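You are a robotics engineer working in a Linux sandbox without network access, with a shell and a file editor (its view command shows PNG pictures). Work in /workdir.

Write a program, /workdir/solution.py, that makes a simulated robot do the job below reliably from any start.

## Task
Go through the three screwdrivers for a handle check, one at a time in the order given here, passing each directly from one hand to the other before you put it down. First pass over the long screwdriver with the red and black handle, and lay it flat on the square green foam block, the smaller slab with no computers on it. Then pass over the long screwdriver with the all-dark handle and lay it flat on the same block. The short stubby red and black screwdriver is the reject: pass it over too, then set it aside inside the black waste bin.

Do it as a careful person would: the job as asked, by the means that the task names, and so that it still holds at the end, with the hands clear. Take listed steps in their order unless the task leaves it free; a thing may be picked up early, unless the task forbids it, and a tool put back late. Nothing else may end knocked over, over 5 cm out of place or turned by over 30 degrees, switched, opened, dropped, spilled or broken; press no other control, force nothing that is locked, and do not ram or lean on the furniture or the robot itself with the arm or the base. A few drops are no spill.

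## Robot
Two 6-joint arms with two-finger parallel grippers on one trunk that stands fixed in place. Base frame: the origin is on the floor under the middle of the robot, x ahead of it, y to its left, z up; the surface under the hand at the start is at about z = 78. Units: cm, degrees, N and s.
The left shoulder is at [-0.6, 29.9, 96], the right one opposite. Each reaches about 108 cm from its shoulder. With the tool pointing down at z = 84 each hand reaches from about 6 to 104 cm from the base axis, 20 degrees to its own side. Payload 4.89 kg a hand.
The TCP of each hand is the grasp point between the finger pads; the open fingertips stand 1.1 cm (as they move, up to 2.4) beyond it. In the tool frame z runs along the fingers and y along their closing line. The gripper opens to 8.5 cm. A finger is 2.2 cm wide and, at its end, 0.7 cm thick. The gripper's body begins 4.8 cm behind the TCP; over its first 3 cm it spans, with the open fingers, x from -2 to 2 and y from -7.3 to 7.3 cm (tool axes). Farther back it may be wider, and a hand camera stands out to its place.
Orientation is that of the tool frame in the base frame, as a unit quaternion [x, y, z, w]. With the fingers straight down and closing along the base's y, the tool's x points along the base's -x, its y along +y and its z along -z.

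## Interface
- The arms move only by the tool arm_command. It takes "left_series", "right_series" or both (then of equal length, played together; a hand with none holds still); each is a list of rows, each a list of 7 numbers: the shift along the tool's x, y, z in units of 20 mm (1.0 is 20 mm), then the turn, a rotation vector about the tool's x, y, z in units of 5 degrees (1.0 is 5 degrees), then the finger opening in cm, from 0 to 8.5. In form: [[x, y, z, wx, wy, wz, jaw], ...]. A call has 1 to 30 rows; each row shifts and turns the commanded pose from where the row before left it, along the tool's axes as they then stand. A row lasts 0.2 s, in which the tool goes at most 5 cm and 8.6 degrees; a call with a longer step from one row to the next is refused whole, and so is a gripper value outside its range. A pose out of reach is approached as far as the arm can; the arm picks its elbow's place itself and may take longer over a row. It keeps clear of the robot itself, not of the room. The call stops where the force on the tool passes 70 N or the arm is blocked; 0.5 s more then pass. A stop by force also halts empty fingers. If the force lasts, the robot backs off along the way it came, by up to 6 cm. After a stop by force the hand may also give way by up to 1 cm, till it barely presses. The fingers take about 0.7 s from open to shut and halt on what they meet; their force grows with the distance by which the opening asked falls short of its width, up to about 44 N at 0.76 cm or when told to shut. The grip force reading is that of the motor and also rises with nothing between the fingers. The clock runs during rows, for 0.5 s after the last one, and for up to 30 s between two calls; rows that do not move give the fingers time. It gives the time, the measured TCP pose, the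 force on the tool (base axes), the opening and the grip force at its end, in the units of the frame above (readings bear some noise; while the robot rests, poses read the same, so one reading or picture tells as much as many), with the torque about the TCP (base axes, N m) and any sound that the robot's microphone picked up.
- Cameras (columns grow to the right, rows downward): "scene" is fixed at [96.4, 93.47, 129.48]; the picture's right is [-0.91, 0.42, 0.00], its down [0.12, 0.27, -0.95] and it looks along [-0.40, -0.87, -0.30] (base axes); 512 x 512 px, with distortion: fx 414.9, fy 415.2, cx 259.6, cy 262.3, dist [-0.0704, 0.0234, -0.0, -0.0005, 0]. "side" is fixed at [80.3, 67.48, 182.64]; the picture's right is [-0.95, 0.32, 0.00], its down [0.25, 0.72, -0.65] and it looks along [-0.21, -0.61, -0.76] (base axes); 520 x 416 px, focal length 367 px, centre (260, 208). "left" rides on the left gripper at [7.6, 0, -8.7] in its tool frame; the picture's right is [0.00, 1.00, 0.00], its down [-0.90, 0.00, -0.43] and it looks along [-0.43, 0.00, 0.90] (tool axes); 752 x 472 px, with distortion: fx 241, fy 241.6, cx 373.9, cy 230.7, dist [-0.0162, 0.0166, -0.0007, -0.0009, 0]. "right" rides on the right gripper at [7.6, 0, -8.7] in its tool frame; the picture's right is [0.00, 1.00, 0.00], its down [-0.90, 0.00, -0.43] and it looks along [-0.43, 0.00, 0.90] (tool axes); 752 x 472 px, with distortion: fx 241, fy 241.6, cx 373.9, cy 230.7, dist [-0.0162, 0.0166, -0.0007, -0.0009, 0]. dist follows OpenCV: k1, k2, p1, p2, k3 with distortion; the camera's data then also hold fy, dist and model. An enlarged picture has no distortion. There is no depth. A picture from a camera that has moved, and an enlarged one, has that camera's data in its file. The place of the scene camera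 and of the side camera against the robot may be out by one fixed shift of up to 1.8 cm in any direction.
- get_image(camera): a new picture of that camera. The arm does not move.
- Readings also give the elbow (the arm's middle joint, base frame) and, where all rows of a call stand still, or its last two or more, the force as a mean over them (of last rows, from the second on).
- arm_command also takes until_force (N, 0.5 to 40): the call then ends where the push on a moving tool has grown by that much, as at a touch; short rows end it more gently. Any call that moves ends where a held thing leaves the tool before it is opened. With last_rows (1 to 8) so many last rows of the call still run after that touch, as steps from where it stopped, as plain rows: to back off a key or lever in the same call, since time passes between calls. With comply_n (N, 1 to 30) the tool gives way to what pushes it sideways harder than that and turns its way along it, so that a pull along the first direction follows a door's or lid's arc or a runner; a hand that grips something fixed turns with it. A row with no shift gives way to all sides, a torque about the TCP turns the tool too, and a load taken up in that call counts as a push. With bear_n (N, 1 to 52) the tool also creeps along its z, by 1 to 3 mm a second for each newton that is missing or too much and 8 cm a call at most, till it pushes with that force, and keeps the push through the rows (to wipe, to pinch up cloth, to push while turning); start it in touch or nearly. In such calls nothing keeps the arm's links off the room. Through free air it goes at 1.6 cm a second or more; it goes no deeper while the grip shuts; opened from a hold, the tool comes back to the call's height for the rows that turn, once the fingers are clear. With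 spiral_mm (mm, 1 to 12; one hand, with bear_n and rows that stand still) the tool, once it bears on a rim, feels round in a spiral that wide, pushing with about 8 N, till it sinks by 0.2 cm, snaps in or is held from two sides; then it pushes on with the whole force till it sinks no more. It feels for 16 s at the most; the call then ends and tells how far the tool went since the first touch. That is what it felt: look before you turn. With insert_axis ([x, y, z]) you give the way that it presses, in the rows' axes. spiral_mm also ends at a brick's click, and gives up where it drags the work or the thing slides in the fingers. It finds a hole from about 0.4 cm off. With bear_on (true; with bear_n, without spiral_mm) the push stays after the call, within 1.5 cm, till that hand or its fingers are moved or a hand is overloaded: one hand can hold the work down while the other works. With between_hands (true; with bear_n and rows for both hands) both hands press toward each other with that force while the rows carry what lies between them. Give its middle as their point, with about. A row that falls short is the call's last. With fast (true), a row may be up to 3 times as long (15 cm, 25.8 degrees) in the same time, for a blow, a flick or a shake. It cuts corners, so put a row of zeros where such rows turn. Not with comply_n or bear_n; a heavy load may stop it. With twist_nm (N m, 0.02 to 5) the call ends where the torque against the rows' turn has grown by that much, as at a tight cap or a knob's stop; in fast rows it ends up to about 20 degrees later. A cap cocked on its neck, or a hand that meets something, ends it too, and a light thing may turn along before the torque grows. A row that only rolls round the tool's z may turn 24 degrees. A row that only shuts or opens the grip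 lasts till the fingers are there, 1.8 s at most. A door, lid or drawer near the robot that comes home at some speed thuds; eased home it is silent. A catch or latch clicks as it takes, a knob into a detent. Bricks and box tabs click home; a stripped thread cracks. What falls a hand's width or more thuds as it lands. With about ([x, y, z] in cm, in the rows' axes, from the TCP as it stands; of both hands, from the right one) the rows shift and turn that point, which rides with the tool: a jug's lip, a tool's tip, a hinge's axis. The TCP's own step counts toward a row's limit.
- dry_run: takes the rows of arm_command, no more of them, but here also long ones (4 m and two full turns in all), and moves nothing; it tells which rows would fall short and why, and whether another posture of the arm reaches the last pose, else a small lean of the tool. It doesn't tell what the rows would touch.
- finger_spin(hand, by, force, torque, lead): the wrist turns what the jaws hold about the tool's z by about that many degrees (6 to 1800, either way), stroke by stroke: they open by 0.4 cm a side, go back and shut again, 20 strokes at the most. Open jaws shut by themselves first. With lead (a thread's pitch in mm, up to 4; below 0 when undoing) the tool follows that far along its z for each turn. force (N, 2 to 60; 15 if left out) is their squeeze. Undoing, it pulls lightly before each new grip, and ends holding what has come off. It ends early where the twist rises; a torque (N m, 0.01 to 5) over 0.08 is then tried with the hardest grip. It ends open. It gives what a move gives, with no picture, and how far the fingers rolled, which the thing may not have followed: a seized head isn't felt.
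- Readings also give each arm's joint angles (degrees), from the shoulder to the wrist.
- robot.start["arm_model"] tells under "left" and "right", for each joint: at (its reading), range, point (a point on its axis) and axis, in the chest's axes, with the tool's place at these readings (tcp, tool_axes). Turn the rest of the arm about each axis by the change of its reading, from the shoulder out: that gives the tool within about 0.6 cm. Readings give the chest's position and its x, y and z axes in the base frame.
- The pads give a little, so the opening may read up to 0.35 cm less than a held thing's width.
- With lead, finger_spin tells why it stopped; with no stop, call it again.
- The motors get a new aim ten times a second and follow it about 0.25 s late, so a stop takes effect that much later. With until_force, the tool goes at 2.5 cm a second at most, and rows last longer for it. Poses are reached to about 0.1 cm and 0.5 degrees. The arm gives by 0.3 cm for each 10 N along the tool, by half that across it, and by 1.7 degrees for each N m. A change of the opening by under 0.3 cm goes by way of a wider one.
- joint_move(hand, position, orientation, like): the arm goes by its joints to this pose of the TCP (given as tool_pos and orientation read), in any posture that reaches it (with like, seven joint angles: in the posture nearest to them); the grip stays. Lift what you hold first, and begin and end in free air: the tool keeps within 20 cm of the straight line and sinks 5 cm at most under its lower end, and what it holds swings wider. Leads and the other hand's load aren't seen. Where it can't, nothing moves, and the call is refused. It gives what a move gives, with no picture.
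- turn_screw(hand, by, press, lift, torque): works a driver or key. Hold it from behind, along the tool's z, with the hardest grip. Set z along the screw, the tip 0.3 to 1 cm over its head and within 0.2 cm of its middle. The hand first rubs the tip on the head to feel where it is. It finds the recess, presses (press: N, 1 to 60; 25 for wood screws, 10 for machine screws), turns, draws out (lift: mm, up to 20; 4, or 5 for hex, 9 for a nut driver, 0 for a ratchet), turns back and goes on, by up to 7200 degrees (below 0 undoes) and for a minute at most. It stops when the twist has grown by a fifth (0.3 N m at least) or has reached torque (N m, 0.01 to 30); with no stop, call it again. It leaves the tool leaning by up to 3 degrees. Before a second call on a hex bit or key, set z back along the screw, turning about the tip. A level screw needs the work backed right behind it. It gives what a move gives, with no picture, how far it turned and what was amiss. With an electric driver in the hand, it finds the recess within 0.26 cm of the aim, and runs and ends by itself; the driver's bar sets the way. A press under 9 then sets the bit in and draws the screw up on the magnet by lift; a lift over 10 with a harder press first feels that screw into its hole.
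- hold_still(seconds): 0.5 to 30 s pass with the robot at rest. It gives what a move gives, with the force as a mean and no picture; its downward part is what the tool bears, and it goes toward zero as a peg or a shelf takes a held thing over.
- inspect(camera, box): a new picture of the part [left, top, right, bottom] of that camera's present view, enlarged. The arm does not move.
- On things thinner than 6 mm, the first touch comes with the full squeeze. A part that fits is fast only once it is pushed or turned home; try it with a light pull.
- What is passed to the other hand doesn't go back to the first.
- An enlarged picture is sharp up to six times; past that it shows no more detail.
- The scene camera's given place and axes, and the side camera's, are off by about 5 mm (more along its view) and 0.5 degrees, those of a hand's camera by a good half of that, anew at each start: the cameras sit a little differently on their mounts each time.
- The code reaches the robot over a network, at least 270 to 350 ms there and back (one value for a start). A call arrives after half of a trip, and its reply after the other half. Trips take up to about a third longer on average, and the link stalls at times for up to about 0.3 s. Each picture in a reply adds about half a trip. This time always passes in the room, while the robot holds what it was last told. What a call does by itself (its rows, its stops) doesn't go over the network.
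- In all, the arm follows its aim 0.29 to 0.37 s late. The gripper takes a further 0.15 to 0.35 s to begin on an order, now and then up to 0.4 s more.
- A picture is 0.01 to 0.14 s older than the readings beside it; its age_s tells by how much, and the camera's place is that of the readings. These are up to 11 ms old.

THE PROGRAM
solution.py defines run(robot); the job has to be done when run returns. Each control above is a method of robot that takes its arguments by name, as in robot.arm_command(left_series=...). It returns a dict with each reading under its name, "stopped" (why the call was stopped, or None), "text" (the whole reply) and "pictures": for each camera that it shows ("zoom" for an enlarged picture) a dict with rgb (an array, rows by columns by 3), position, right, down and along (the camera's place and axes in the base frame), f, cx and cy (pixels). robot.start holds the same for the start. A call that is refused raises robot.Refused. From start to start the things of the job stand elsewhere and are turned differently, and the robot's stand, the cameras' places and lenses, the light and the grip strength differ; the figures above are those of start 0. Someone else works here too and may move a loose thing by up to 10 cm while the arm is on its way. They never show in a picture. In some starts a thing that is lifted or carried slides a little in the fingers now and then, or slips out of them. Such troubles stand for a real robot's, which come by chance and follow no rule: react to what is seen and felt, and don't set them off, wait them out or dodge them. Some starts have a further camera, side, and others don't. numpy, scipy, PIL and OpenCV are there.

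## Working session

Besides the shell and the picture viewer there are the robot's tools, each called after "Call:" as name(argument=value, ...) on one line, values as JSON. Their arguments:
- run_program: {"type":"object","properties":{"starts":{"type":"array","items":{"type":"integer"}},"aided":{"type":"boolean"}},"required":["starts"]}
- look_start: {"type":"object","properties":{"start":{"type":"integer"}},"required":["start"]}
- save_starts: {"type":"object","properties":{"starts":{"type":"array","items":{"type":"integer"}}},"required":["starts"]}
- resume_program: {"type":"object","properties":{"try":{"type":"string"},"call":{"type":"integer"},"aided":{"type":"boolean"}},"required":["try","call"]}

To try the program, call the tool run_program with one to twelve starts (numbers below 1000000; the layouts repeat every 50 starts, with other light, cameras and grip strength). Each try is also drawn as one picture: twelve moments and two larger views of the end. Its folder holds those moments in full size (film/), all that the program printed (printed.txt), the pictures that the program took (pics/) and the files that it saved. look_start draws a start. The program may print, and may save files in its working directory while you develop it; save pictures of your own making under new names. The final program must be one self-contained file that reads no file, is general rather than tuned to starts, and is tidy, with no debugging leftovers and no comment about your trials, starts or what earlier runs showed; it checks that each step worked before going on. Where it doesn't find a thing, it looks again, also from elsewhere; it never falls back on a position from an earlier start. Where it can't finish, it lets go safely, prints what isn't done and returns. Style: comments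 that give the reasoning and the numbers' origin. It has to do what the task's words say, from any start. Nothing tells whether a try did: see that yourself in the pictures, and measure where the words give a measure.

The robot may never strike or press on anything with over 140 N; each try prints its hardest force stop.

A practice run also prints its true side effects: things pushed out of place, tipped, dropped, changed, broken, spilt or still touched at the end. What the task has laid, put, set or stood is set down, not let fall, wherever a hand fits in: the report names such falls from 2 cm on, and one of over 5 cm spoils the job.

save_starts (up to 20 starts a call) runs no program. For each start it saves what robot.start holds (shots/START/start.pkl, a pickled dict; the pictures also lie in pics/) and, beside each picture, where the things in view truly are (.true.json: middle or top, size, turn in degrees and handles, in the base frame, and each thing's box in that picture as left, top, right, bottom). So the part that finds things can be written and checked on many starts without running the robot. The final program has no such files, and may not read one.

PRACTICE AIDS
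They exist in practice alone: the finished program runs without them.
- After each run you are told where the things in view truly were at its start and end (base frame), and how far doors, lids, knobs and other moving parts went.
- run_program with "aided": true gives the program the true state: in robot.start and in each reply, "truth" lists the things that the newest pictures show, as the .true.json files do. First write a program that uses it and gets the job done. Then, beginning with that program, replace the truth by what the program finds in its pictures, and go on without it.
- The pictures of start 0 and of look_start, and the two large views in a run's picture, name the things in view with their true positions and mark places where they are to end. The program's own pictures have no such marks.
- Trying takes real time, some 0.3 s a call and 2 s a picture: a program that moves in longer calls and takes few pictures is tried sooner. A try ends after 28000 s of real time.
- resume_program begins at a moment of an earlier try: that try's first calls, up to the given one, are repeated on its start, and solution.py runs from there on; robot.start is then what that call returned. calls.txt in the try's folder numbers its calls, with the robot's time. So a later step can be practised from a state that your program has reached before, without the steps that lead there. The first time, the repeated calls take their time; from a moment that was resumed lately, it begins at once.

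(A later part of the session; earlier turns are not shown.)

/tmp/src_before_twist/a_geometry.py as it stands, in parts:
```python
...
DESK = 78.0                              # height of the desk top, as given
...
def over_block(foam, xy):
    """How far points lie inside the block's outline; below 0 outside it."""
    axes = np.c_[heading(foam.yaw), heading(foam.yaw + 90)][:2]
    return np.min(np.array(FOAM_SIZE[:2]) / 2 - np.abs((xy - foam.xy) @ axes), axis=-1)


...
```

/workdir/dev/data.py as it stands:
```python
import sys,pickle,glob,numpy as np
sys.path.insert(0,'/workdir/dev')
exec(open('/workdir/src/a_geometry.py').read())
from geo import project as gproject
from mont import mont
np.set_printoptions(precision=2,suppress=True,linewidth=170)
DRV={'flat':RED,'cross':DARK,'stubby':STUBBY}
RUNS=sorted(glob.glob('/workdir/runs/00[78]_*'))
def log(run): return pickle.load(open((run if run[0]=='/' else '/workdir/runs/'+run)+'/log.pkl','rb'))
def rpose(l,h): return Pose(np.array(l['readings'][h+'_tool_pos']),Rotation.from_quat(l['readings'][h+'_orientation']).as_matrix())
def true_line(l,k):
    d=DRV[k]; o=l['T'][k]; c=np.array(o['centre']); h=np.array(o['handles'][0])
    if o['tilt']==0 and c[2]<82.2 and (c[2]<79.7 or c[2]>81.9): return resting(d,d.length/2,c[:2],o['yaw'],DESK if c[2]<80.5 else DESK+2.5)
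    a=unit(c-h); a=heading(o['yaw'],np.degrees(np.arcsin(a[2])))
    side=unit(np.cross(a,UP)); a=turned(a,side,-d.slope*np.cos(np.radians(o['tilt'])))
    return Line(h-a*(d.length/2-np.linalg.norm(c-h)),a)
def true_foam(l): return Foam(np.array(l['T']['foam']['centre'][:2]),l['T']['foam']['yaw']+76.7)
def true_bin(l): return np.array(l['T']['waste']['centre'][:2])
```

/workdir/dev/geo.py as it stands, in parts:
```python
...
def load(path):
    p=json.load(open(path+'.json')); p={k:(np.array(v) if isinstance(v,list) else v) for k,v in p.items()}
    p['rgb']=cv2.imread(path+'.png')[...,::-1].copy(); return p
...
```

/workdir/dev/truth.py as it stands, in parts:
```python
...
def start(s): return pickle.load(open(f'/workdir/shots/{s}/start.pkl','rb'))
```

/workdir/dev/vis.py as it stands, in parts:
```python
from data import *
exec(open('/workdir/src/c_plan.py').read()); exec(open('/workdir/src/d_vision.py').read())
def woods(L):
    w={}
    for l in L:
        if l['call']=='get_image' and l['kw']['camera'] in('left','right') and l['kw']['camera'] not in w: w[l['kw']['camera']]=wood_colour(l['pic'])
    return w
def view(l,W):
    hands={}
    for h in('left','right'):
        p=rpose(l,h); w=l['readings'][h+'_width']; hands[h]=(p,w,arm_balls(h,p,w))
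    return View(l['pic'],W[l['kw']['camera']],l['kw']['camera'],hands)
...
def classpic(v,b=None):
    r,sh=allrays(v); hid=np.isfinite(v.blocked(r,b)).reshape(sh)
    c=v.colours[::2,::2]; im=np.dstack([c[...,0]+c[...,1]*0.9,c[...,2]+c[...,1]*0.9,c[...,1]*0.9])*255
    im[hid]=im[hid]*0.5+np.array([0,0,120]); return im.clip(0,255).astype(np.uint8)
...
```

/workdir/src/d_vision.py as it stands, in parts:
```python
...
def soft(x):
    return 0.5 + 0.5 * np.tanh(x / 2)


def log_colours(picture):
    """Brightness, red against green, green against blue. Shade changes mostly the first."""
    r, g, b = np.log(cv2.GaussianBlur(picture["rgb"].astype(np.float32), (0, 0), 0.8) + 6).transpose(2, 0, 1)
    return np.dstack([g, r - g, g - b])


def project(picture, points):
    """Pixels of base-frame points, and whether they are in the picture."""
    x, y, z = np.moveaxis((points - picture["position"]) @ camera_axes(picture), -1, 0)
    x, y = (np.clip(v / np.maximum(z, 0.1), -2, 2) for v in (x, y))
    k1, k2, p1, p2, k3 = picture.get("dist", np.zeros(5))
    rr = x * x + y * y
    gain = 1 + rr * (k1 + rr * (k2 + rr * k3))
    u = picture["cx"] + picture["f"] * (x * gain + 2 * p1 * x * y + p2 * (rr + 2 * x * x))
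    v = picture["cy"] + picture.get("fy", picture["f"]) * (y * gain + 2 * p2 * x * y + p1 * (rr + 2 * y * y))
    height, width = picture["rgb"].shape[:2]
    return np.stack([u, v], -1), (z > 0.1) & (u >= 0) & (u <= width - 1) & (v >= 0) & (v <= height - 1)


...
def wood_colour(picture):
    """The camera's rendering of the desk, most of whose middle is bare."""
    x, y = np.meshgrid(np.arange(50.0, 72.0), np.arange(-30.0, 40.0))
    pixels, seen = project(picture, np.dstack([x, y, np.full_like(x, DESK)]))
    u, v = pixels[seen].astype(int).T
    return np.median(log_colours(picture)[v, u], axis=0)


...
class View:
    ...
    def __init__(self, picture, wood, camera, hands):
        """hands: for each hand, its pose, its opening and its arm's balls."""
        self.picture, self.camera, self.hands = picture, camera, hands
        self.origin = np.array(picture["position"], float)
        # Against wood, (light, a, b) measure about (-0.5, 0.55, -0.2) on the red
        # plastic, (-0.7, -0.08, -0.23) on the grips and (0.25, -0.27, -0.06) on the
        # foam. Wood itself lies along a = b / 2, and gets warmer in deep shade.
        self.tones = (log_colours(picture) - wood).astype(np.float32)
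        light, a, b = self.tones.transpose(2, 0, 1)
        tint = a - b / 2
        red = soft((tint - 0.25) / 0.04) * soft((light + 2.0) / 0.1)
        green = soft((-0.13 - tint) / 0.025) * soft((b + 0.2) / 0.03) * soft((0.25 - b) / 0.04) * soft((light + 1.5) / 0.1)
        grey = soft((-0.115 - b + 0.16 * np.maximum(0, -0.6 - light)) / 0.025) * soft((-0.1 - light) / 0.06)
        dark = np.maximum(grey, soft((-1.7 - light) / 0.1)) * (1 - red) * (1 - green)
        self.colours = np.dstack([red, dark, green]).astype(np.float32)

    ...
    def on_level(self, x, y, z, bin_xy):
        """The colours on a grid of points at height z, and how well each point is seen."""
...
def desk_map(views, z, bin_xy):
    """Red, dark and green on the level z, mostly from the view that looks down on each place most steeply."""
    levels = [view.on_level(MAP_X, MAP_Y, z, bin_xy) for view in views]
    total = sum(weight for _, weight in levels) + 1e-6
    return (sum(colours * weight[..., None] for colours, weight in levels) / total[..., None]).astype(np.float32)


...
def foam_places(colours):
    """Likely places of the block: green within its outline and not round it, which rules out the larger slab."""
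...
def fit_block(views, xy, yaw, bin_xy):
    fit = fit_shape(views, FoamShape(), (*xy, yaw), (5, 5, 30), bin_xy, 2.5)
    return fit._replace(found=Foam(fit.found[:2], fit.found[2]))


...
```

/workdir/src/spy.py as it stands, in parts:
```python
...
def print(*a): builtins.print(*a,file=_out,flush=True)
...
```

```bash
cd /workdir/dev && cat > t_expo.py <<'EOF'
from vis import *
import os
rows=[]
seen=set()
for run in sorted(glob.glob('/workdir/runs/0*')):
    s=int(run.split('start')[1])
    if s in seen or not os.path.exists(run+'/log.pkl'): continue
    try: L=log(run)
    except Exception as e: continue
    L=[l for l in L if l['call']=='get_image' and l['kw']['camera'] in ('left','right')]
    if len(L)<2 or 'foam' not in L[1].get('T',{}): continue
    seen.add(s)
    F=true_foam(L[1])
    for l in L[:2]:
        p=l['pic']
        try: w=wood_colour(p)
        except Exception: continue
        wood=np.exp([w[0]+w[1],w[0],w[0]-w[2]])-6
        x,y=np.meshgrid(np.arange(-5,5.,0.5),np.arange(-5,5.,0.5)); px,ok=project(p,np.dstack([x+F.xy[0],y+F.xy[1],x*0+80.5])); px=px[ok].astype(int)
        if len(px)==0: continue
        f=np.percentile(p['rgb'][px[:,1],px[:,0]],75,axis=0)
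        rows.append((s,l['kw']['camera'],wood,f,np.mean(p['rgb'].max(axis=2)>=250),os.path.basename(run)))
rows.sort(key=lambda r:-r[2][0])
print(len(rows))
for r in rows[:22]+rows[-8:]: print(r[5],r[1],r[2].round(),r[3].round(),'%.2f'%r[4])
print(np.percentile([r[2] for r in rows],[0,5,25,50,75,95,100],axis=0).round())
EOF
time python t_expo.py
```

```text
Traceback (most recent call last):
  File "/workdir/dev/t_expo.py", line 10, in <module>
    L=[l for l in L if l['call']=='get_image' and l['kw']['camera'] in ('left','right')]
                       ~^^^^^^^^
KeyError: 'call'

real	0m1.078s
user	0m1.023s
sys	0m0.159s
```

```bash
cd /workdir/dev && sed -i "s/l\['call'\]=='get_image' and l\['kw'\]\['camera'\] in ('left','right')\]/l.get('call')=='get_image' and l['kw']['camera'] in ('left','right')]/" t_expo.py && time python t_expo.py
```

```text
178
020_start131 left [251. 201. 130.] [255. 255. 223.] 0.33
010_start25 right [249. 199. 128.] [255. 255. 202.] 0.26
015_start106 right [229. 177. 116.] [236. 238. 170.] 0.12
010_start30 right [224. 170. 106.] [231. 229. 156.] 0.10
014_start60 right [211. 159. 102.] [230. 228. 159.] 0.08
008_start6 right [211. 164. 107.] [212. 217. 153.] 0.03
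012_start52 right [210. 160. 103.] [243. 244. 172.] 0.06
014_start73 left [210. 166. 109.] [224. 236. 168.] 0.06
007_start5 right [207. 152.  95.] [205. 198. 133.] 0.02
008_start12 left [207. 152.  94.] [250. 246. 167.] 0.09
009_start17 right [207. 158. 100.] [217. 219. 150.] 0.05
020_start139 right [206. 156. 100.] [254. 255. 183.] 0.06
008_start13 left [205. 152.  96.] [221. 219. 150.] 0.09
008_start7 left [205. 153.  95.] [197. 196. 131.] 0.03
015_start107 left [204. 155. 100.] [209. 212. 148.] 0.04
004_start0 right [203. 153.  99.] [207. 205. 145.] 0.02
010_start26 right [202. 142.  85.] [219. 204. 133.] 0.05
014_start73 right [202. 151.  97.] [213. 211. 147.] 0.02
020_start138 right [201. 152.  98.] [218. 218. 154.] 0.04
014_start59 left [201. 145.  89.] [200. 193. 128.] 0.04
014_start65 right [200. 158. 103.] [199. 208. 147.] 0.03
008_start12 right [200. 140.  84.] [239. 223. 149.] 0.02
010_start26 left [149. 113.  72.] [157. 161. 109.] 0.00
015_start111 left [145. 109.  68.] [157. 159. 107.] 0.00
010_start24 left [144. 108.  69.] [171. 173. 120.] 0.00
008_start6 left [144. 108.  68.] [143. 144.  98.] 0.00
015_start100 left [143. 113.  73.] [146. 155. 108.] 0.00
010_start32 left [142. 105.  64.] [152. 151. 101.] 0.00
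017_start113 left [138. 100.  62.] [155. 152. 103.] 0.00
017_start114 left [133. 100.  63.] [157. 161. 111.] 0.00
[[133. 100.  62.]
 [151. 111.  68.]
 [167. 125.  79.]
 [178. 134.  84.]
 [190. 142.  90.]
 [207. 158. 102.]
 [251. 201. 130.]]
real	0m17.715s
user	0m7.969s
sys	0m4.567s
```

Call:
save_starts(starts=[170,171,172,173,174,175,176,177,178,179,180,181,182,183,184,185,186,187,188,189])

```text
shots/170: start.pkl, pics/000_scene.true.json, pics/000_right.true.json, pics/000_left.true.json, pics/000_side.true.json
shots/171: start.pkl, pics/000_scene.true.json, pics/000_right.true.json, pics/000_left.true.json, pics/000_side.true.json
shots/172: start.pkl, pics/000_scene.true.json, pics/000_right.true.json, pics/000_left.true.json, pics/000_side.true.json
shots/173: start.pkl, pics/000_scene.true.json, pics/000_right.true.json, pics/000_left.true.json, pics/000_side.true.json
shots/174: start.pkl, pics/000_scene.true.json, pics/000_right.true.json, pics/000_left.true.json, pics/000_side.true.json
shots/175: start.pkl, pics/000_scene.true.json, pics/000_right.true.json, pics/000_left.true.json, pics/000_side.true.json
shots/176: start.pkl, pics/000_scene.true.json, pics/000_right.true.json, pics/000_left.true.json, pics/000_side.true.json
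shots/177: start.pkl, pics/000_scene.true.json, pics/000_right.true.json, pics/000_left.true.json, pics/000_side.true.json
shots/178: start.pkl, pics/000_scene.true.json, pics/000_right.true.json, pics/000_left.true.json, pics/000_side.true.json
shots/179: start.pkl, pics/000_scene.true.json, pics/000_right.true.json, pics/000_left.true.json, pics/000_side.true.json
shots/180: start.pkl, pics/000_scene.true.json, pics/000_right.true.json, pics/000_left.true.json, pics/000_side.true.json
shots/181: start.pkl, pics/000_scene.true.json, pics/000_right.true.json, pics/000_left.true.json, pics/000_side.true.json
shots/182: start.pkl, pics/000_scene.true.json, pics/000_right.true.json, pics/000_left.true.json, pics/000_side.true.json
shots/183: start.pkl, pics/000_scene.true.json, pics/000_right.true.json, pics/000_left.true.json, pics/000_side.true.json
shots/184: start.pkl, pics/000_scene.true.json, pics/000_right.true.json, pics/000_left.true.json, pics/000_side.true.json
shots/185: start.pkl, pics/000_scene.true.json, pics/000_right.true.json, pics/000_left.true.json, pics/000_side.true.json
shots/186: start.pkl, pics/000_scene.true.json, pics/000_right.true.json, pics/000_left.true.json, pics/000_side.true.json
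shots/187: start.pkl, pics/000_scene.true.json, pics/000_right.true.json, pics/000_left.true.json, pics/000_side.true.json
shots/188: start.pkl, pics/000_scene.true.json, pics/000_right.true.json, pics/000_left.true.json, pics/000_side.true.json
shots/189: start.pkl, pics/000_scene.true.json, pics/000_right.true.json, pics/000_left.true.json, pics/000_side.true.json
```

Call:
save_starts(starts=[200,201,202,203,204,205,206,207,208,209,210,211,212,213,214,215,216,217,218,219])

```text
shots/200: start.pkl, pics/000_scene.true.json, pics/000_right.true.json, pics/000_left.true.json, pics/000_side.true.json
shots/201: start.pkl, pics/000_scene.true.json, pics/000_right.true.json, pics/000_left.true.json, pics/000_side.true.json
shots/202: start.pkl, pics/000_scene.true.json, pics/000_right.true.json, pics/000_left.true.json, pics/000_side.true.json
shots/203: start.pkl, pics/000_scene.true.json, pics/000_right.true.json, pics/000_left.true.json, pics/000_side.true.json
shots/204: start.pkl, pics/000_scene.true.json, pics/000_right.true.json, pics/000_left.true.json, pics/000_side.true.json
shots/205: start.pkl, pics/000_scene.true.json, pics/000_right.true.json, pics/000_left.true.json, pics/000_side.true.json
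shots/206: start.pkl, pics/000_scene.true.json, pics/000_right.true.json, pics/000_left.true.json, pics/000_side.true.json
shots/207: start.pkl, pics/000_scene.true.json, pics/000_right.true.json, pics/000_left.true.json, pics/000_side.true.json
shots/208: start.pkl, pics/000_scene.true.json, pics/000_right.true.json, pics/000_left.true.json, pics/000_side.true.json
shots/209: start.pkl, pics/000_scene.true.json, pics/000_right.true.json, pics/000_left.true.json, pics/000_side.true.json
shots/210: start.pkl, pics/000_scene.true.json, pics/000_right.true.json, pics/000_left.true.json, pics/000_side.true.json
shots/211: start.pkl, pics/000_scene.true.json, pics/000_right.true.json, pics/000_left.true.json, pics/000_side.true.json
shots/212: start.pkl, pics/000_scene.true.json, pics/000_right.true.json, pics/000_left.true.json, pics/000_side.true.json
shots/213: start.pkl, pics/000_scene.true.json, pics/000_right.true.json, pics/000_left.true.json, pics/000_side.true.json
shots/214: start.pkl, pics/000_scene.true.json, pics/000_right.true.json, pics/000_left.true.json, pics/000_side.true.json
shots/215: start.pkl, pics/000_scene.true.json, pics/000_right.true.json, pics/000_left.true.json, pics/000_side.true.json
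shots/216: start.pkl, pics/000_scene.true.json, pics/000_right.true.json, pics/000_left.true.json, pics/000_side.true.json
shots/217: start.pkl, pics/000_scene.true.json, pics/000_right.true.json, pics/000_left.true.json, pics/000_side.true.json
shots/218: start.pkl, pics/000_scene.true.json, pics/000_right.true.json, pics/000_left.true.json, pics/000_side.true.json
shots/219: start.pkl, pics/000_scene.true.json, pics/000_right.true.json, pics/000_left.true.json, pics/000_side.true.json
```

Call:
save_starts(starts=[220,221,222,223,224,225,226,227,228,229,230,231,232,233,234,235,236,237,238,239])

```text
shots/220: start.pkl, pics/000_scene.true.json, pics/000_right.true.json, pics/000_left.true.json, pics/000_side.true.json
shots/221: start.pkl, pics/000_scene.true.json, pics/000_right.true.json, pics/000_left.true.json, pics/000_side.true.json
shots/222: start.pkl, pics/000_scene.true.json, pics/000_right.true.json, pics/000_left.true.json, pics/000_side.true.json
shots/223: start.pkl, pics/000_scene.true.json, pics/000_right.true.json, pics/000_left.true.json, pics/000_side.true.json
shots/224: start.pkl, pics/000_scene.true.json, pics/000_right.true.json, pics/000_left.true.json, pics/000_side.true.json
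shots/225: start.pkl, pics/000_scene.true.json, pics/000_right.true.json, pics/000_left.true.json, pics/000_side.true.json
shots/226: start.pkl, pics/000_scene.true.json, pics/000_right.true.json, pics/000_left.true.json, pics/000_side.true.json
shots/227: start.pkl, pics/000_scene.true.json, pics/000_right.true.json, pics/000_left.true.json, pics/000_side.true.json
shots/228: start.pkl, pics/000_scene.true.json, pics/000_right.true.json, pics/000_left.true.json, pics/000_side.true.json
shots/229: start.pkl, pics/000_scene.true.json, pics/000_right.true.json, pics/000_left.true.json, pics/000_side.true.json
shots/230: start.pkl, pics/000_scene.true.json, pics/000_right.true.json, pics/000_left.true.json, pics/000_side.true.json
shots/231: start.pkl, pics/000_scene.true.json, pics/000_right.true.json, pics/000_left.true.json, pics/000_side.true.json
shots/232: start.pkl, pics/000_scene.true.json, pics/000_right.true.json, pics/000_left.true.json, pics/000_side.true.json
shots/233: start.pkl, pics/000_scene.true.json, pics/000_right.true.json, pics/000_left.true.json, pics/000_side.true.json
shots/234: start.pkl, pics/000_scene.true.json, pics/000_right.true.json, pics/000_left.true.json, pics/000_side.true.json
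shots/235: start.pkl, pics/000_scene.true.json, pics/000_right.true.json, pics/000_left.true.json, pics/000_side.true.json
shots/236: start.pkl, pics/000_scene.true.json, pics/000_right.true.json, pics/000_left.true.json, pics/000_side.true.json
shots/237: start.pkl, pics/000_scene.true.json, pics/000_right.true.json, pics/000_left.true.json, pics/000_side.true.json
shots/238: start.pkl, pics/000_scene.true.json, pics/000_right.true.json, pics/000_left.true.json, pics/000_side.true.json
shots/239: start.pkl, pics/000_scene.true.json, pics/000_right.true.json, pics/000_left.true.json, pics/000_side.true.json
```

Call:
save_starts(starts=[250,251,252,253,254,255,256,257,258,259,260,261,262,263,264,265,266,267,268,269])

```text
shots/250: start.pkl, pics/000_scene.true.json, pics/000_right.true.json, pics/000_left.true.json, pics/000_side.true.json
shots/251: start.pkl, pics/000_scene.true.json, pics/000_right.true.json, pics/000_left.true.json, pics/000_side.true.json
shots/252: start.pkl, pics/000_scene.true.json, pics/000_right.true.json, pics/000_left.true.json, pics/000_side.true.json
shots/253: start.pkl, pics/000_scene.true.json, pics/000_right.true.json, pics/000_left.true.json, pics/000_side.true.json
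shots/254: start.pkl, pics/000_scene.true.json, pics/000_right.true.json, pics/000_left.true.json, pics/000_side.true.json
shots/255: start.pkl, pics/000_scene.true.json, pics/000_right.true.json, pics/000_left.true.json, pics/000_side.true.json
shots/256: start.pkl, pics/000_scene.true.json, pics/000_right.true.json, pics/000_left.true.json, pics/000_side.true.json
shots/257: start.pkl, pics/000_scene.true.json, pics/000_right.true.json, pics/000_left.true.json, pics/000_side.true.json
shots/258: start.pkl, pics/000_scene.true.json, pics/000_right.true.json, pics/000_left.true.json, pics/000_side.true.json
shots/259: start.pkl, pics/000_scene.true.json, pics/000_right.true.json, pics/000_left.true.json, pics/000_side.true.json
shots/260: start.pkl, pics/000_scene.true.json, pics/000_right.true.json, pics/000_left.true.json, pics/000_side.true.json
shots/261: start.pkl, pics/000_scene.true.json, pics/000_right.true.json, pics/000_left.true.json, pics/000_side.true.json
shots/262: start.pkl, pics/000_scene.true.json, pics/000_right.true.json, pics/000_left.true.json, pics/000_side.true.json
shots/263: start.pkl, pics/000_scene.true.json, pics/000_right.true.json, pics/000_left.true.json, pics/000_side.true.json
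shots/264: start.pkl, pics/000_scene.true.json, pics/000_right.true.json, pics/000_left.true.json, pics/000_side.true.json
shots/265: start.pkl, pics/000_scene.true.json, pics/000_right.true.json, pics/000_left.true.json, pics/000_side.true.json
shots/266: start.pkl, pics/000_scene.true.json, pics/000_right.true.json, pics/000_left.true.json, pics/000_side.true.json
shots/267: start.pkl, pics/000_scene.true.json, pics/000_right.true.json, pics/000_left.true.json, pics/000_side.true.json
shots/268: start.pkl, pics/000_scene.true.json, pics/000_right.true.json, pics/000_left.true.json, pics/000_side.true.json
shots/269: start.pkl, pics/000_scene.true.json, pics/000_right.true.json, pics/000_left.true.json, pics/000_side.true.json
```

Call:
save_starts(starts=[270,271,272,273,274,275,276,277,278,279,280,281,282,283,284,285,286,287,288,289])

```text
shots/270: start.pkl, pics/000_scene.true.json, pics/000_right.true.json, pics/000_left.true.json, pics/000_side.true.json
shots/271: start.pkl, pics/000_scene.true.json, pics/000_right.true.json, pics/000_left.true.json, pics/000_side.true.json
shots/272: start.pkl, pics/000_scene.true.json, pics/000_right.true.json, pics/000_left.true.json, pics/000_side.true.json
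shots/273: start.pkl, pics/000_scene.true.json, pics/000_right.true.json, pics/000_left.true.json, pics/000_side.true.json
shots/274: start.pkl, pics/000_scene.true.json, pics/000_right.true.json, pics/000_left.true.json, pics/000_side.true.json
shots/275: start.pkl, pics/000_scene.true.json, pics/000_right.true.json, pics/000_left.true.json, pics/000_side.true.json
shots/276: start.pkl, pics/000_scene.true.json, pics/000_right.true.json, pics/000_left.true.json, pics/000_side.true.json
shots/277: start.pkl, pics/000_scene.true.json, pics/000_right.true.json, pics/000_left.true.json, pics/000_side.true.json
shots/278: start.pkl, pics/000_scene.true.json, pics/000_right.true.json, pics/000_left.true.json, pics/000_side.true.json
shots/279: start.pkl, pics/000_scene.true.json, pics/000_right.true.json, pics/000_left.true.json, pics/000_side.true.json
shots/280: start.pkl, pics/000_scene.true.json, pics/000_right.true.json, pics/000_left.true.json, pics/000_side.true.json
shots/281: start.pkl, pics/000_scene.true.json, pics/000_right.true.json, pics/000_left.true.json, pics/000_side.true.json
shots/282: start.pkl, pics/000_scene.true.json, pics/000_right.true.json, pics/000_left.true.json, pics/000_side.true.json
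shots/283: start.pkl, pics/000_scene.true.json, pics/000_right.true.json, pics/000_left.true.json, pics/000_side.true.json
shots/284: start.pkl, pics/000_scene.true.json, pics/000_right.true.json, pics/000_left.true.json, pics/000_side.true.json
shots/285: start.pkl, pics/000_scene.true.json, pics/000_right.true.json, pics/000_left.true.json, pics/000_side.true.json
shots/286: start.pkl, pics/000_scene.true.json, pics/000_right.true.json, pics/000_left.true.json, pics/000_side.true.json
shots/287: start.pkl, pics/000_scene.true.json, pics/000_right.true.json, pics/000_left.true.json, pics/000_side.true.json
shots/288: start.pkl, pics/000_scene.true.json, pics/000_right.true.json, pics/000_left.true.json, pics/000_side.true.json
shots/289: start.pkl, pics/000_scene.true.json, pics/000_right.true.json, pics/000_left.true.json, pics/000_side.true.json
```

```bash
cd /workdir/dev && cat > t_expo2.py <<'EOF'
from vis import *
import os
rows=[]
for d in sorted(glob.glob('/workdir/shots/*'),key=lambda d:int(d.split('/')[-1])):
    st=pickle.load(open(d+'/start.pkl','rb'))
    for h in ('left','right'):
        p=st['pictures'][h]
        w=wood_colour(p); wood=np.exp([w[0]+w[1],w[0],w[0]-w[2]])-6
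        g=p['rgb'].astype(np.float32); noise=np.median(np.abs(g-cv2.GaussianBlur(g,(0,0),1.0)))
        lap=np.percentile(np.abs(cv2.Laplacian(cv2.GaussianBlur(g[...,1],(0,0),0.7),cv2.CV_32F)),99.5)/wood[1]
        rows.append((int(d.split('/')[-1]),h,wood,np.mean(p['rgb'].max(axis=2)>=250),noise,lap,w))
rows.sort(key=lambda r:-r[2][0])
print(len(rows))
for r in rows[:14]+rows[-8:]: print(r[0],r[1],r[2].round(),'%.2f %.2f %.2f'%r[3:6])
print(np.percentile([r[2] for r in rows],[0,1,5,25,50,75,95,99,100],axis=0).round().T)
for k,n in((4,'noise'),(5,'sharp')):
    rows.sort(key=lambda r:r[k]); print(n,[(r[0],r[1][0],round(float(r[k]),2)) for r in rows[:5]+rows[-5:]])
for k in (1,2):
    rows.sort(key=lambda r:r[6][k]); print('cast',k,[(r[0],r[1][0],round(float(r[6][k]),2)) for r in rows[:5]+rows[-5:]])
EOF
time python t_expo2.py
```

```text
320
158 left [251. 211. 137.] 0.30 0.99 0.20
273 right [242. 186. 122.] 0.10 0.78 0.16
170 right [235. 176. 115.] 0.11 1.11 0.32
151 right [234. 173. 110.] 0.09 0.86 0.24
25 right [232. 175. 112.] 0.11 0.96 0.27
12 right [230. 162.  97.] 0.09 0.72 0.16
186 right [228. 178. 113.] 0.11 1.09 0.37
202 right [226. 165. 102.] 0.07 0.80 0.21
280 right [225. 165. 104.] 0.11 0.80 0.20
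261 left [224. 169. 110.] 0.16 1.08 0.23
30 right [222. 167. 104.] 0.08 1.00 0.33
251 left [221. 166. 104.] 0.11 1.09 0.32
27 left [221. 163. 102.] 0.07 1.11 0.36
172 right [215. 161. 100.] 0.07 0.86 0.28
274 left [150. 110.  67.] 0.00 0.85 0.36
201 left [148. 105.  63.] 0.00 0.65 0.18
161 left [147. 108.  65.] 0.00 0.80 0.30
232 left [147. 112.  71.] 0.00 0.70 0.22
255 left [146. 109.  68.] 0.00 0.90 0.37
169 left [145. 108.  67.] 0.01 1.09 0.59
24 left [137. 101.  64.] 0.00 1.05 0.51
32 left [128.  93.  56.] 0.00 0.67 0.21
[[128. 146. 156. 171. 181. 193. 213. 234. 251.]
 [ 93. 108. 116. 128. 137. 145. 161. 176. 211.]
 [ 56.  64.  71.  80.  86.  92. 102. 113. 137.]]
noise [(256, 'r', 0.6), (33, 'r', 0.62), (287, 'r', 0.63), (229, 'r', 0.63), (21, 'r', 0.64), (170, 'r', 1.11), (27, 'l', 1.11), (9, 'l', 1.12), (238, 'l', 1.12), (23, 'l', 1.16)]
sharp [(33, 'r', 0.15), (5, 'r', 0.16), (273, 'r', 0.16), (163, 'l', 0.16), (12, 'r', 0.16), (203, 'l', 0.45), (9, 'l', 0.46), (265, 'l', 0.46), (24, 'l', 0.51), (169, 'l', 0.59)]
cast 1 [(260, 'r', 0.15), (281, 'l', 0.16), (158, 'l', 0.17), (184, 'l', 0.19), (269, 'l', 0.21), (265, 'l', 0.34), (12, 'r', 0.34), (229, 'r', 0.34), (175, 'l', 0.39), (216, 'l', 0.44)]
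cast 2 [(260, 'r', 0.35), (4, 'l', 0.36), (184, 'l', 0.37), (281, 'l', 0.38), (182, 'r', 0.39), (214, 'r', 0.5), (286, 'l', 0.5), (15, 'r', 0.51), (175, 'l', 0.51), (216, 'l', 0.54)]
real	0m25.800s
user	0m21.451s
sys	0m2.932s
```

```bash
cd /workdir/dev && cat > mk_surveys.py <<'EOF'
from vis import *
import os
out={}
for run in sorted(glob.glob('/workdir/runs/0*'))[::-1]:
    s=int(run.split('start')[1])
    if s in out or not os.path.exists(run+'/log.pkl') or int(os.path.basename(run)[:3])<7: continue
    L=[l for l in log(run) if l.get('call')=='get_image']
    if len(L)<2 or 'foam' not in L[1].get('T',{}) or 'waste' not in L[1]['T'] or {l['kw']['camera'] for l in L[:2]}!={'left','right'}: continue
    out[s]=(os.path.basename(run),L[:2])
pickle.dump(out,open('/tmp/surveys.pkl','wb')); print(len(out))
EOF
python mk_surveys.py; cat > t_clip.py <<'EOF'
from vis import *
S=pickle.load(open('/tmp/surveys.pkl','rb'))
# brightness of wood and foam relative to the wood's median, and their b
x,y=np.meshgrid(np.arange(40,100,0.5),np.arange(-50,55,0.5))
fo=[];wo=[];rows=[]
for s,(run,L) in S.items():
    W=woods(L); F=true_foam(L[1]); b=true_bin(L[1])
    for l in L:
        if np.exp(W[l['kw']['camera']][0])>150: continue
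        v=view(l,W); c,w=v.on_level(x,y,80.5,b); px=project(v.picture,np.dstack([x,y,x*0+80.5]))[0].astype(np.float32)
        t=cv2.remap(v.tones,px,None,cv2.INTER_LINEAR); ins=over_block(F,np.dstack([x,y]))
        f=t[(ins>1)&(w>0)]; o=t[(ins<-2)&(ins>-8)&(w>0)&(c.max(axis=2)<0.3)]
        if len(f)>50 and len(o)>50: rows.append([*np.percentile(f[:,0],[10,50,90]),*np.percentile(o[:,0],[50,90,99]),np.median(f[:,1]),np.median(f[:,2]),*np.median(o[o[:,0]>np.percentile(o[:,0],80)],axis=0)[1:],*W[l['kw']['camera']][1:]])
rows=np.array(rows); print(len(rows))
for n,c in zip('f10 f50 f90 w50 w90 w99 fa fb wa wb Wa Wb'.split(),rows.T): print(n,np.percentile(c,[0,5,25,50,75,95,100]))
print('f50-w90',np.percentile(rows[:,1]-rows[:,4],[0,5,25,50,75,95,100]))
EOF
python t_clip.py
```

```text
89
138
f10 [0.17 0.2  0.25 0.27 0.3  0.36 0.47]
f50 [0.19 0.23 0.28 0.31 0.35 0.45 0.49]
f90 [0.24 0.27 0.33 0.4  0.47 0.52 0.56]
w50 [-0.2  -0.17 -0.13 -0.1  -0.07 -0.02  0.02]
w90 [-0.04  0.    0.05  0.08  0.1   0.14  0.17]
w99 [0.04 0.09 0.12 0.15 0.17 0.21 0.27]
fa [-0.29 -0.29 -0.28 -0.28 -0.27 -0.27 -0.26]
fb [-0.1  -0.09 -0.08 -0.07 -0.06 -0.05 -0.04]
wa [-0.02 -0.01 -0.01 -0.01 -0.   -0.    0.01]
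wb [-0.01 -0.01 -0.01 -0.    0.    0.    0.01]
Wa [0.19 0.24 0.27 0.28 0.3  0.32 0.34]
Wb [0.36 0.4  0.43 0.44 0.45 0.47 0.5 ]
f50-w90 [0.16 0.19 0.22 0.24 0.26 0.35 0.37]
```

```bash
cd /workdir && cp -r src /tmp/src_before_clip && python - <<'EOF'
p='src/d_vision.py'; s=open(p).read()
s=s.replace('''def project(picture, points):''','''def burnt_out(picture):
    """1 where red is cut off at the top of its range; on wood and foam it is the first to be."""
    return soft((cv2.GaussianBlur(picture["rgb"][..., 0].astype(np.float32), (0, 0), 0.8) - 249) / 1.5)


def project(picture, points):''')
s=s.replace('''    return np.median(log_colours(picture)[v, u], axis=0)
''','''    colours = log_colours(picture)
    light, _, b = np.median(colours[v, u], axis=0)
    # The middle may be over-exposed, so red is read off all that isn't and that is otherwise like it.
    unlike = np.abs(colours[..., 0] - light) / 0.4 + np.abs(colours[..., 2] - b) / 0.05 + 2 * burnt_out(picture)
    return np.array([light, np.median(colours[unlike < 1, 1]), b])
''')
s=s.replace('''        grey = soft(''','''        # Where red is cut off, blue alone tells: up to 0.2 on wood, 0.25 to 0.65 on the foam, more on white.
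        blue = light - b
        green += burnt_out(picture) * (soft((blue - 0.23) / 0.015) * soft((0.7 - blue) / 0.03) - green)
        grey = soft(''')
open(p,'w').write(s)
EOF
cd dev && cat > t_gain.py <<'EOF'
from vis import *
import copy
S=pickle.load(open('/tmp/surveys.pkl','rb'))
def gained(l,G):
    if G is None: return l
    l=dict(l); p=dict(l['pic']); k=(G+6)/np.exp(wood_colour(p)[0])
    p['rgb']=np.clip(p['rgb']*max(k,0.0),0,255).round().astype(np.uint8); l['pic']=p; return l
def locate(views,b):
    _,xy,yaw=foam_places(desk_map(views,DESK+2.5,b))[0]
    return max((fit_block(views,xy,yaw+t,b) for t in (0,90)),key=lambda f:f.match)
if __name__=='__main__':
  keys=sorted(S)[int(sys.argv[1])::2]
  for G in (None,175,195,215,235):
    rows=[]
    for s in keys[::(1 if G is None else 2)]:
        run,L0=S[s]; L=[gained(l,G) for l in L0]; W=woods(L); W0=woods(L0); F=true_foam(L[1]); b=true_bin(L[1])
        f=locate([view(l,W) for l in L],b)
        rows.append([s,f.match,np.linalg.norm(f.found.xy-F.xy),abs((f.found.yaw-F.yaw+90)%180-90),max(abs(W[h][1]-W0[h][1]) for h in W)])
    rows=np.array(rows); print(G,'match',np.percentile(rows[:,1],[0,10,50]),'err',np.percentile(rows[:,2],[50,90,100]),'yaw',np.percentile(rows[:,3],[50,90,100]),'da',rows[:,4].max().round(3),'worst',rows[np.argmin(rows[:,1])],flush=True)
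EOF
export OMP_NUM_THREADS=1; time (python t_gain.py 0 > /tmp/g0 2>&1 & python t_gain.py 1 > /tmp/g1 2>&1; wait); cat /tmp/g0 /tmp/g1
```

```text
None match [0.86 0.9  0.92] err [0.44 0.79 0.92] yaw [0.32 0.94 1.54] da 0.0 worst [119.     0.86   0.79   0.92   0.  ]
175 match [0.55 0.87 0.91] err [0.46 0.83 0.96] yaw [0.29 1.12 1.49] da 0.085 worst [131.     0.55   0.96   1.49   0.09]
195 match [0.63 0.87 0.92] err [0.46 0.82 0.91] yaw [0.35 1.2  1.54] da 0.066 worst [131.     0.63   0.84   1.54   0.07]
215 match [0.87 0.88 0.91] err [0.46 0.73 0.92] yaw [0.37 1.27 1.54] da 0.06 worst [4.   0.87 0.18 0.98 0.04]
235 match [0.7  0.87 0.91] err [0.44 0.69 0.85] yaw [0.5  1.41 2.68] da 0.062 worst [4.   0.7  0.03 1.   0.03]
None match [0.88 0.9  0.92] err [0.39 0.7  1.11] yaw [0.5  0.91 1.17] da 0.0 worst [112.     0.88   0.27   1.09   0.  ]
175 match [0.75 0.9  0.92] err [0.4  0.66 0.83] yaw [0.49 0.99 1.38] da 0.067 worst [25.    0.75  0.16  1.    0.07]
195 match [0.86 0.89 0.92] err [0.41 0.67 0.84] yaw [0.51 0.99 1.1 ] da 0.034 worst [112.     0.86   0.21   1.02   0.03]
215 match [0.86 0.88 0.92] err [0.4  0.69 0.83] yaw [0.49 0.96 1.47] da 0.051 worst [112.     0.86   0.25   1.47   0.04]
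235 match [0.87 0.87 0.9 ] err [0.35 0.56 0.78] yaw [0.74 1.17 2.69] da 0.056 worst [112.     0.87   0.46   1.58   0.04]
real	3m19.346s
user	5m13.765s
sys	0m15.250s
```

```bash
cd /workdir && cat src/doubt.py; for r in 132 138; do grep -v "cand\|held\|took\|fit\|bin \|hole" runs/020_start$r/out.txt | cut -c1-170 | head -40; echo; done
```

```text
_fb=fit_block
def fit_block(views,*a):
    import sys
    r=_fb(views,*a); names=[]; f=sys._getframe()
    while f: names.append(f.f_code.co_name); f=f.f_back
    return r._replace(match=0.5) if 'lay' in names and 'locate_block' not in names else r
    foam 4 find flat/survey [-0.08  0.2 ] 0.5
    letgo 26 left [60.79  3.1  90.28]
    block 35 m0.50 [ 0.44 -0.44] -1.7
    block 38 m0.93 [ 0.19 -0.2 ] -0.4
    block 38 m0.73 [ 1.02 -0.79] 84.8
    foam 38 lay flat [0.11 0.  ] 0.1
   ! 42 107.3 lay flat stopped in row 15 (right hand): the force on the tool changed by as mu 8.54 3.31 [52.01, 22.05, 122.12] [58.93, 9.28, 82.81]
    letgo 44 right [58.93  9.28 82.76]
    foam 51 find flat/survey [-0.09  0.17] 0.5
    foam 54 find cross/survey [-0.09  0.17] 0.5
    letgo 75 right [55.92 -7.08 90.17]
    block 83 m0.50 [-0.13 -0.37] 1.7
    block 85 m0.48 [24.92 31.11] 91.9
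    block 85 m0.44 [27.04 31.71] 201.1
long dark screwdriver: the foam block isn't to be seen
    block 88 m0.50 [-0.11 -0.36] 1.5
    block 90 m0.49 [25.19 31.12] 91.3
    block 90 m0.45 [27.29 31.87] 197.7
long dark screwdriver: the foam block isn't to be seen
    block 94 m0.50 [-0.15 -0.45] 2.4
    block 97 m0.43 [22.17 31.4 ] 97.8
    block 97 m0.42 [26.18 31.36] 211.2
long dark screwdriver: the foam block isn't to be seen
   ! 101 256.7 set_down stopped in row 12 (left hand): the force on the tool changed by as muc 3.23 8.51 [56.38, -9.93, 80.69] [46.01, -43.94, 120.15]
    letgo 103 left [56.37 -9.94 80.69]
    foam 109 find cross/survey [-0.08  0.17] 0.5
    block 125 m0.50 [ 0.15 -0.33] -1.5
    block 128 m0.36 [-10.7   13.02] 38.4
    block 128 m0.38 [-9.8  12.76] 133.5
long dark screwdriver: the foam block isn't to be seen
    block 131 m0.50 [ 0.08 -0.29] -1.0
    block 133 m0.38 [-6.28 11.4 ] 112.0
    block 133 m0.36 [-8.99 13.4 ] 209.3
long dark screwdriver: the foam block isn't to be seen
    block 137 m0.50 [ 0.12 -0.33] -1.6
    block 140 m0.38 [-6.02 11.2 ] 110.1
    block 140 m0.39 [-7.45 12.39] 199.3
long dark screwdriver: the foam block isn't to be seen
   ! 144 360.1 set_down stopped in row 12 (left hand): the force on the tool changed by as muc 3.37 8.51 [53.14, -10.47, 80.63] [46.13, -44.05, 120.16]
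    letgo 146 left [ 53.14 -10.47  80.63]

    foam 4 find flat/survey [-0.3  -0.45] 0.2
    letgo 25 left [62.03 11.07 90.42]
    block 33 m0.50 [-0.03  0.28] -0.1
    block 35 m0.44 [20.99 36.26] -94.8
    block 35 m0.40 [19.55 37.77] -3.3
long red and black screwdriver: the foam block isn't to be seen
    block 38 m0.50 [-0.03  0.27] 0.0
    block 40 m0.92 [-1.43  2.21] -88.6
    block 40 m0.93 [0.03 0.96] 0.4
    foam 40 lay flat [-0.27  0.51] 0.7
   ! 43 116.2 lay flat stopped in row 14 (right hand): the force on the tool changed by as mu 8.47 3.15 [51.79, 22.07, 121.81] [79.35, -8.14, 83.02]
    letgo 45 right [79.34 -8.15 82.98]
    foam 50 find flat/survey [-0.28 -0.38] 0.4
    foam 53 find cross/survey [-0.28 -0.37] 0.5
    letgo 76 right [55.96  1.01 90.42]
    block 84 m0.50 [ 0.16 -0.43] -1.4
    block 86 m0.87 [ 0.01 -0.31] -0.4
    block 86 m0.69 [0.75 0.44] 93.7
    foam 86 lay cross [-0.28 -0.69] 0.1
   ! 89 226.4 lay cross stopped in row 17 (left hand): the force on the tool changed by as muc 3.17 8.52 [72.54, -8.11, 82.58] [51.81, -21.97, 122.05]
    letgo 91 left [72.54 -8.08 82.55]
    foam 96 find cross/survey [-0.27 -0.36] 0.3
    foam 99 find stubby/survey [-0.27 -0.35] 0.3
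    letgo 121 left [52.73 10.39 92.05]
    letgo 136 right [ 80.16 -38.38  86.64]
    foam 143 find flat/survey [-0.29 -0.35] 0.4
    foam 146 find cross/survey [-0.29 -0.34] 0.4
All three were passed over; the long ones lie on the block, the stubby is in the bin.
end 391.7 {'flat': ([78.9, -4.6, 82.0], 94.0, 0), 'foam': ([76.1, -5.5, 79.2], 17.0, 0), 'cross': ([72.0, -4.7, 82.0], 95.0, 0), 'stubby': ([78.4, -38.8, 81.7], -154.0, 1
```

```bash
cd /workdir/dev && cat > t_doubt.py <<'EOF'
from vis import *
from PIL import Image
ims=[]
for run in sorted(glob.glob('/workdir/runs/020_*')):
    L=log(run); W=woods(L); prev=None
    for i,l in enumerate(L):
        if l['tag'].startswith('lay') and not (i+1<len(L) and L[i+1]['n']==l['n']+1) and not L[i-1]['n']==l['n']-1:
            v=view(l,W); F=true_foam(l); b=true_bin(l)
            C=foam_places(desk_map([v],DESK+2.5,b))
            fits=[max((fit_block([v],xy,yaw+t,b) for t in (0,90)),key=lambda f:f.match) for _,xy,yaw in C]+[fit_block([v],*F,b)]
            print(run[-3:],l['n'],l['kw']['camera'],'scores',[round(float(c[0]),2) for c in C],[('%.2f'%f.match,'%.1f'%np.linalg.norm(f.found.xy-F.xy)) for f in fits])
            if np.linalg.norm(fits[0].found.xy-F.xy)>2 and len(ims)<4: ims.append(np.hstack([cv2.resize(v.picture['rgb'],(564,354)),cv2.resize(classpic(v,b),(564,354))]))
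Image.fromarray(np.vstack(ims[:3])).save('m.png')
EOF
python t_doubt.py
```

```text
131 162 left scores [0.91, 0.47] [('0.95', '0.3'), ('0.70', '40.7'), ('0.95', '0.3')]
131 167 left scores [0.92, 0.46] [('0.95', '0.3'), ('0.69', '40.7'), ('0.95', '0.3')]
131 174 left scores [0.93, 0.46] [('0.95', '0.3'), ('0.70', '40.7'), ('0.95', '0.3')]
131 242 left scores [0.57, 0.52] [('0.96', '0.3'), ('0.96', '0.3'), ('0.96', '0.3')]
132 38 left scores [0.95, 0.36] [('0.94', '0.1'), ('0.94', '0.1'), ('0.94', '0.1')]
132 85 right scores [0.46, 0.32] [('0.47', '39.9'), ('0.45', '39.7'), ('0.75', '0.3')]
132 90 right scores [0.48, 0.35] [('0.50', '40.2'), ('0.49', '39.9'), ('0.74', '0.3')]
132 97 right scores [0.38, 0.29] [('0.36', '36.1'), ('0.48', '37.5'), ('0.77', '0.3')]
132 128 right scores [0.12, 0.11] [('0.57', '31.3'), ('0.57', '31.4'), ('0.44', '0.3')]
132 133 right scores [0.08, 0.07] [('0.40', '35.7'), ('0.32', '27.6'), ('0.73', '0.5')]
132 140 right scores [0.07, 0.05] [('0.36', '27.0'), ('0.25', '18.1'), ('0.66', '0.4')]
132 171 right scores [0.05, 0.04] [('0.27', '35.7'), ('0.15', '16.0'), ('0.56', '0.3')]
132 176 right scores [0.05, 0.04] [('0.27', '20.2'), ('0.40', '16.3'), ('0.56', '0.3')]
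132 183 right scores [0.06, 0.05] [('0.33', '36.4'), ('0.23', '20.5'), ('0.62', '0.5')]
134 54 left scores [0.97, 0.41] [('0.91', '0.6'), ('0.91', '0.6'), ('0.91', '0.6')]
134 137 right scores [0.52, 0.46] [('0.91', '0.6'), ('0.91', '0.6'), ('0.91', '0.6')]
135 54 left scores [0.77, 0.42] [('0.95', '0.8'), ('0.95', '0.8'), ('0.95', '0.8')]
135 99 right scores [0.84, 0.36] [('0.90', '0.4'), ('0.90', '0.4'), ('0.90', '0.4')]
136 35 left scores [0.8, 0.44] [('0.95', '0.4'), ('0.95', '0.4'), ('0.95', '0.4')]
136 81 right scores [0.82, 0.49] [('0.90', '0.2'), ('0.90', '0.2'), ('0.90', '0.2')]
137 36 left scores [0.95, 0.4] [('0.91', '0.4'), ('0.91', '0.4'), ('0.91', '0.4')]
137 99 right scores [0.82, 0.46] [('0.89', '0.8'), ('0.89', '0.8'), ('0.89', '0.8')]
138 35 left scores [0.32, 0.24] [('0.46', '41.4'), ('0.93', '0.6'), ('0.93', '0.6')]
138 40 left scores [0.4, 0.34] [('0.59', '69.0'), ('0.57', '52.3'), ('0.93', '0.6')]
138 86 right scores [0.78, 0.5] [('0.87', '0.7'), ('0.87', '0.7'), ('0.87', '0.7')]
139 35 left scores [0.88, 0.38] [('0.94', '0.4'), ('0.51', '40.3'), ('0.94', '0.4')]
139 91 right scores [0.82, 0.53] [('0.91', '0.3'), ('0.91', '0.3'), ('0.91', '0.3')]
```

```bash
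cd /workdir && grep -h "~ moved" runs/*/out.txt | awk '{for(i=1;i<=NF;i++) if($i ~ /^\[/){print $(i-1); break}}' | sort | uniq -c; cat dev/events.sh; grep -l "~ moved.* \(foam\|waste\) \[" runs/*/out.txt
```

```text
     22 cross
     11 flat
      2 foam
     82 stubby
      2 waste
#!/bin/bash
for f in "$@"; do echo "$(basename $f): $(grep -v '^    \|^end\|^All three\|the force on the tool changed\|~ moved.*put_in_bin stubby\|held thing left' $f/out.txt | sed 's/; the comm.*\[\(.*\)\] \[\(.*\)/ [\1] [\2/; s/stopped in row//; s/long red and black screwdriver/RED/; s/long dark screwdriver/DARK/; s/stubby screwdriver/STUBBY/; s/it slipped out of the/slip/; s/ *~ moved \([0-9]*\) .* \(flat\|cross\|stubby\|foam\|waste\) \[.*->/ ~\1 \2/' | cut -c1-130 | tr '\n' '|')"; done
runs/010_start32/out.txt
runs/017_start116/out.txt
```

```bash
cd /workdir && grep "~ moved.* \(foam\|waste\) \[" runs/010_start32/out.txt runs/017_start116/out.txt; dev/events.sh runs/017_start116 runs/010_start32 | cut -c1-900; cat runs/017_start116/printed.txt | tail -5; ls runs/017_start116 runs/011_start32
```

```text
runs/010_start32/out.txt:   ~ moved 149 finish waste [79.2, -26.5, 91.5] -102.0 -> [76.8, -66.7, 51.1] 106.0 100
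runs/010_start32/out.txt:   ~ moved 150 finish waste [76.8, -66.7, 51.1] 106.0 -> [76.7, -63.0, 11.4] -110.0 83
runs/017_start116/out.txt:   ~ moved 37 pick flat foam [83.6, -9.8, 78.9] -167.0 -> [83.4, -9.6, 80.8] -165.0 16
runs/017_start116/out.txt:   ~ moved 38 pick flat foam [83.4, -9.6, 80.8] -165.0 -> [83.9, -9.6, 79.2] -166.0 0
017_start116: grasp s2.2 true edge dist at s=1,5,9,13 [36.1 37.5 38.9 40.2] off 0.1| ~18 flat [74.0, -11.3, 79.5] -90.0 22|BESIDE flat|RED: put beside|hole 20.0 tilt 22|grasp s2.0 true edge dist at s=1,5,9,13 [2.2 2.2 2.1 2.1] off -0.3| ~37 foam [83.4, -9.6, 80.8] -165.0 16| ~38 foam [83.9, -9.6, 79.2] -166.0 0| ~74 cross [57.6, -44.6, 79.6] 16.0 8|doubt 75 pick cross|DARK: it isn't where it was seen|grasp s2.2 true edge dist at s=1,5,9,13 [28.4 27.1 26.  25. ] off -0.1| ~98 cross [74.3, -11.3, 79.5] -91.0 22|BESIDE cross|DARK: put beside|hole 12.0 tilt 22|grasp s2.0 true edge dist at s=1,5,9,13 [2.1 2.2 2.3 2.5] off -0.1|grasp s2.2 true edge dist at s=1,5,9,13 [25.3 26.8 28.4 29.9] off 0.1|
010_start32: DARK: the foam block isn't to be seen|DARK: the foam block isn't to be seen|DARK: the foam block isn't to be seen|DARK: the foam block isn't to be seen|DARK: the foam block isn't to be seen|DARK: the foam block isn't to be seen|DARK: the foam block isn't to be seen|DARK: the foam block isn't to be seen| ~149 waste [76.8, -66.7, 51.1] 106.0 100| ~150 waste [76.7, -63.0, 11.4] -110.0 83|Not done: DARK, STUBBY, RED.|
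runs/011_start32:
calls.txt
film
film.png
pics
printed.txt
solution.py

runs/017_start116:
calls.txt
film
film.png
log.pkl
out.txt
pics
printed.txt
solution.py
trace.pkl
```

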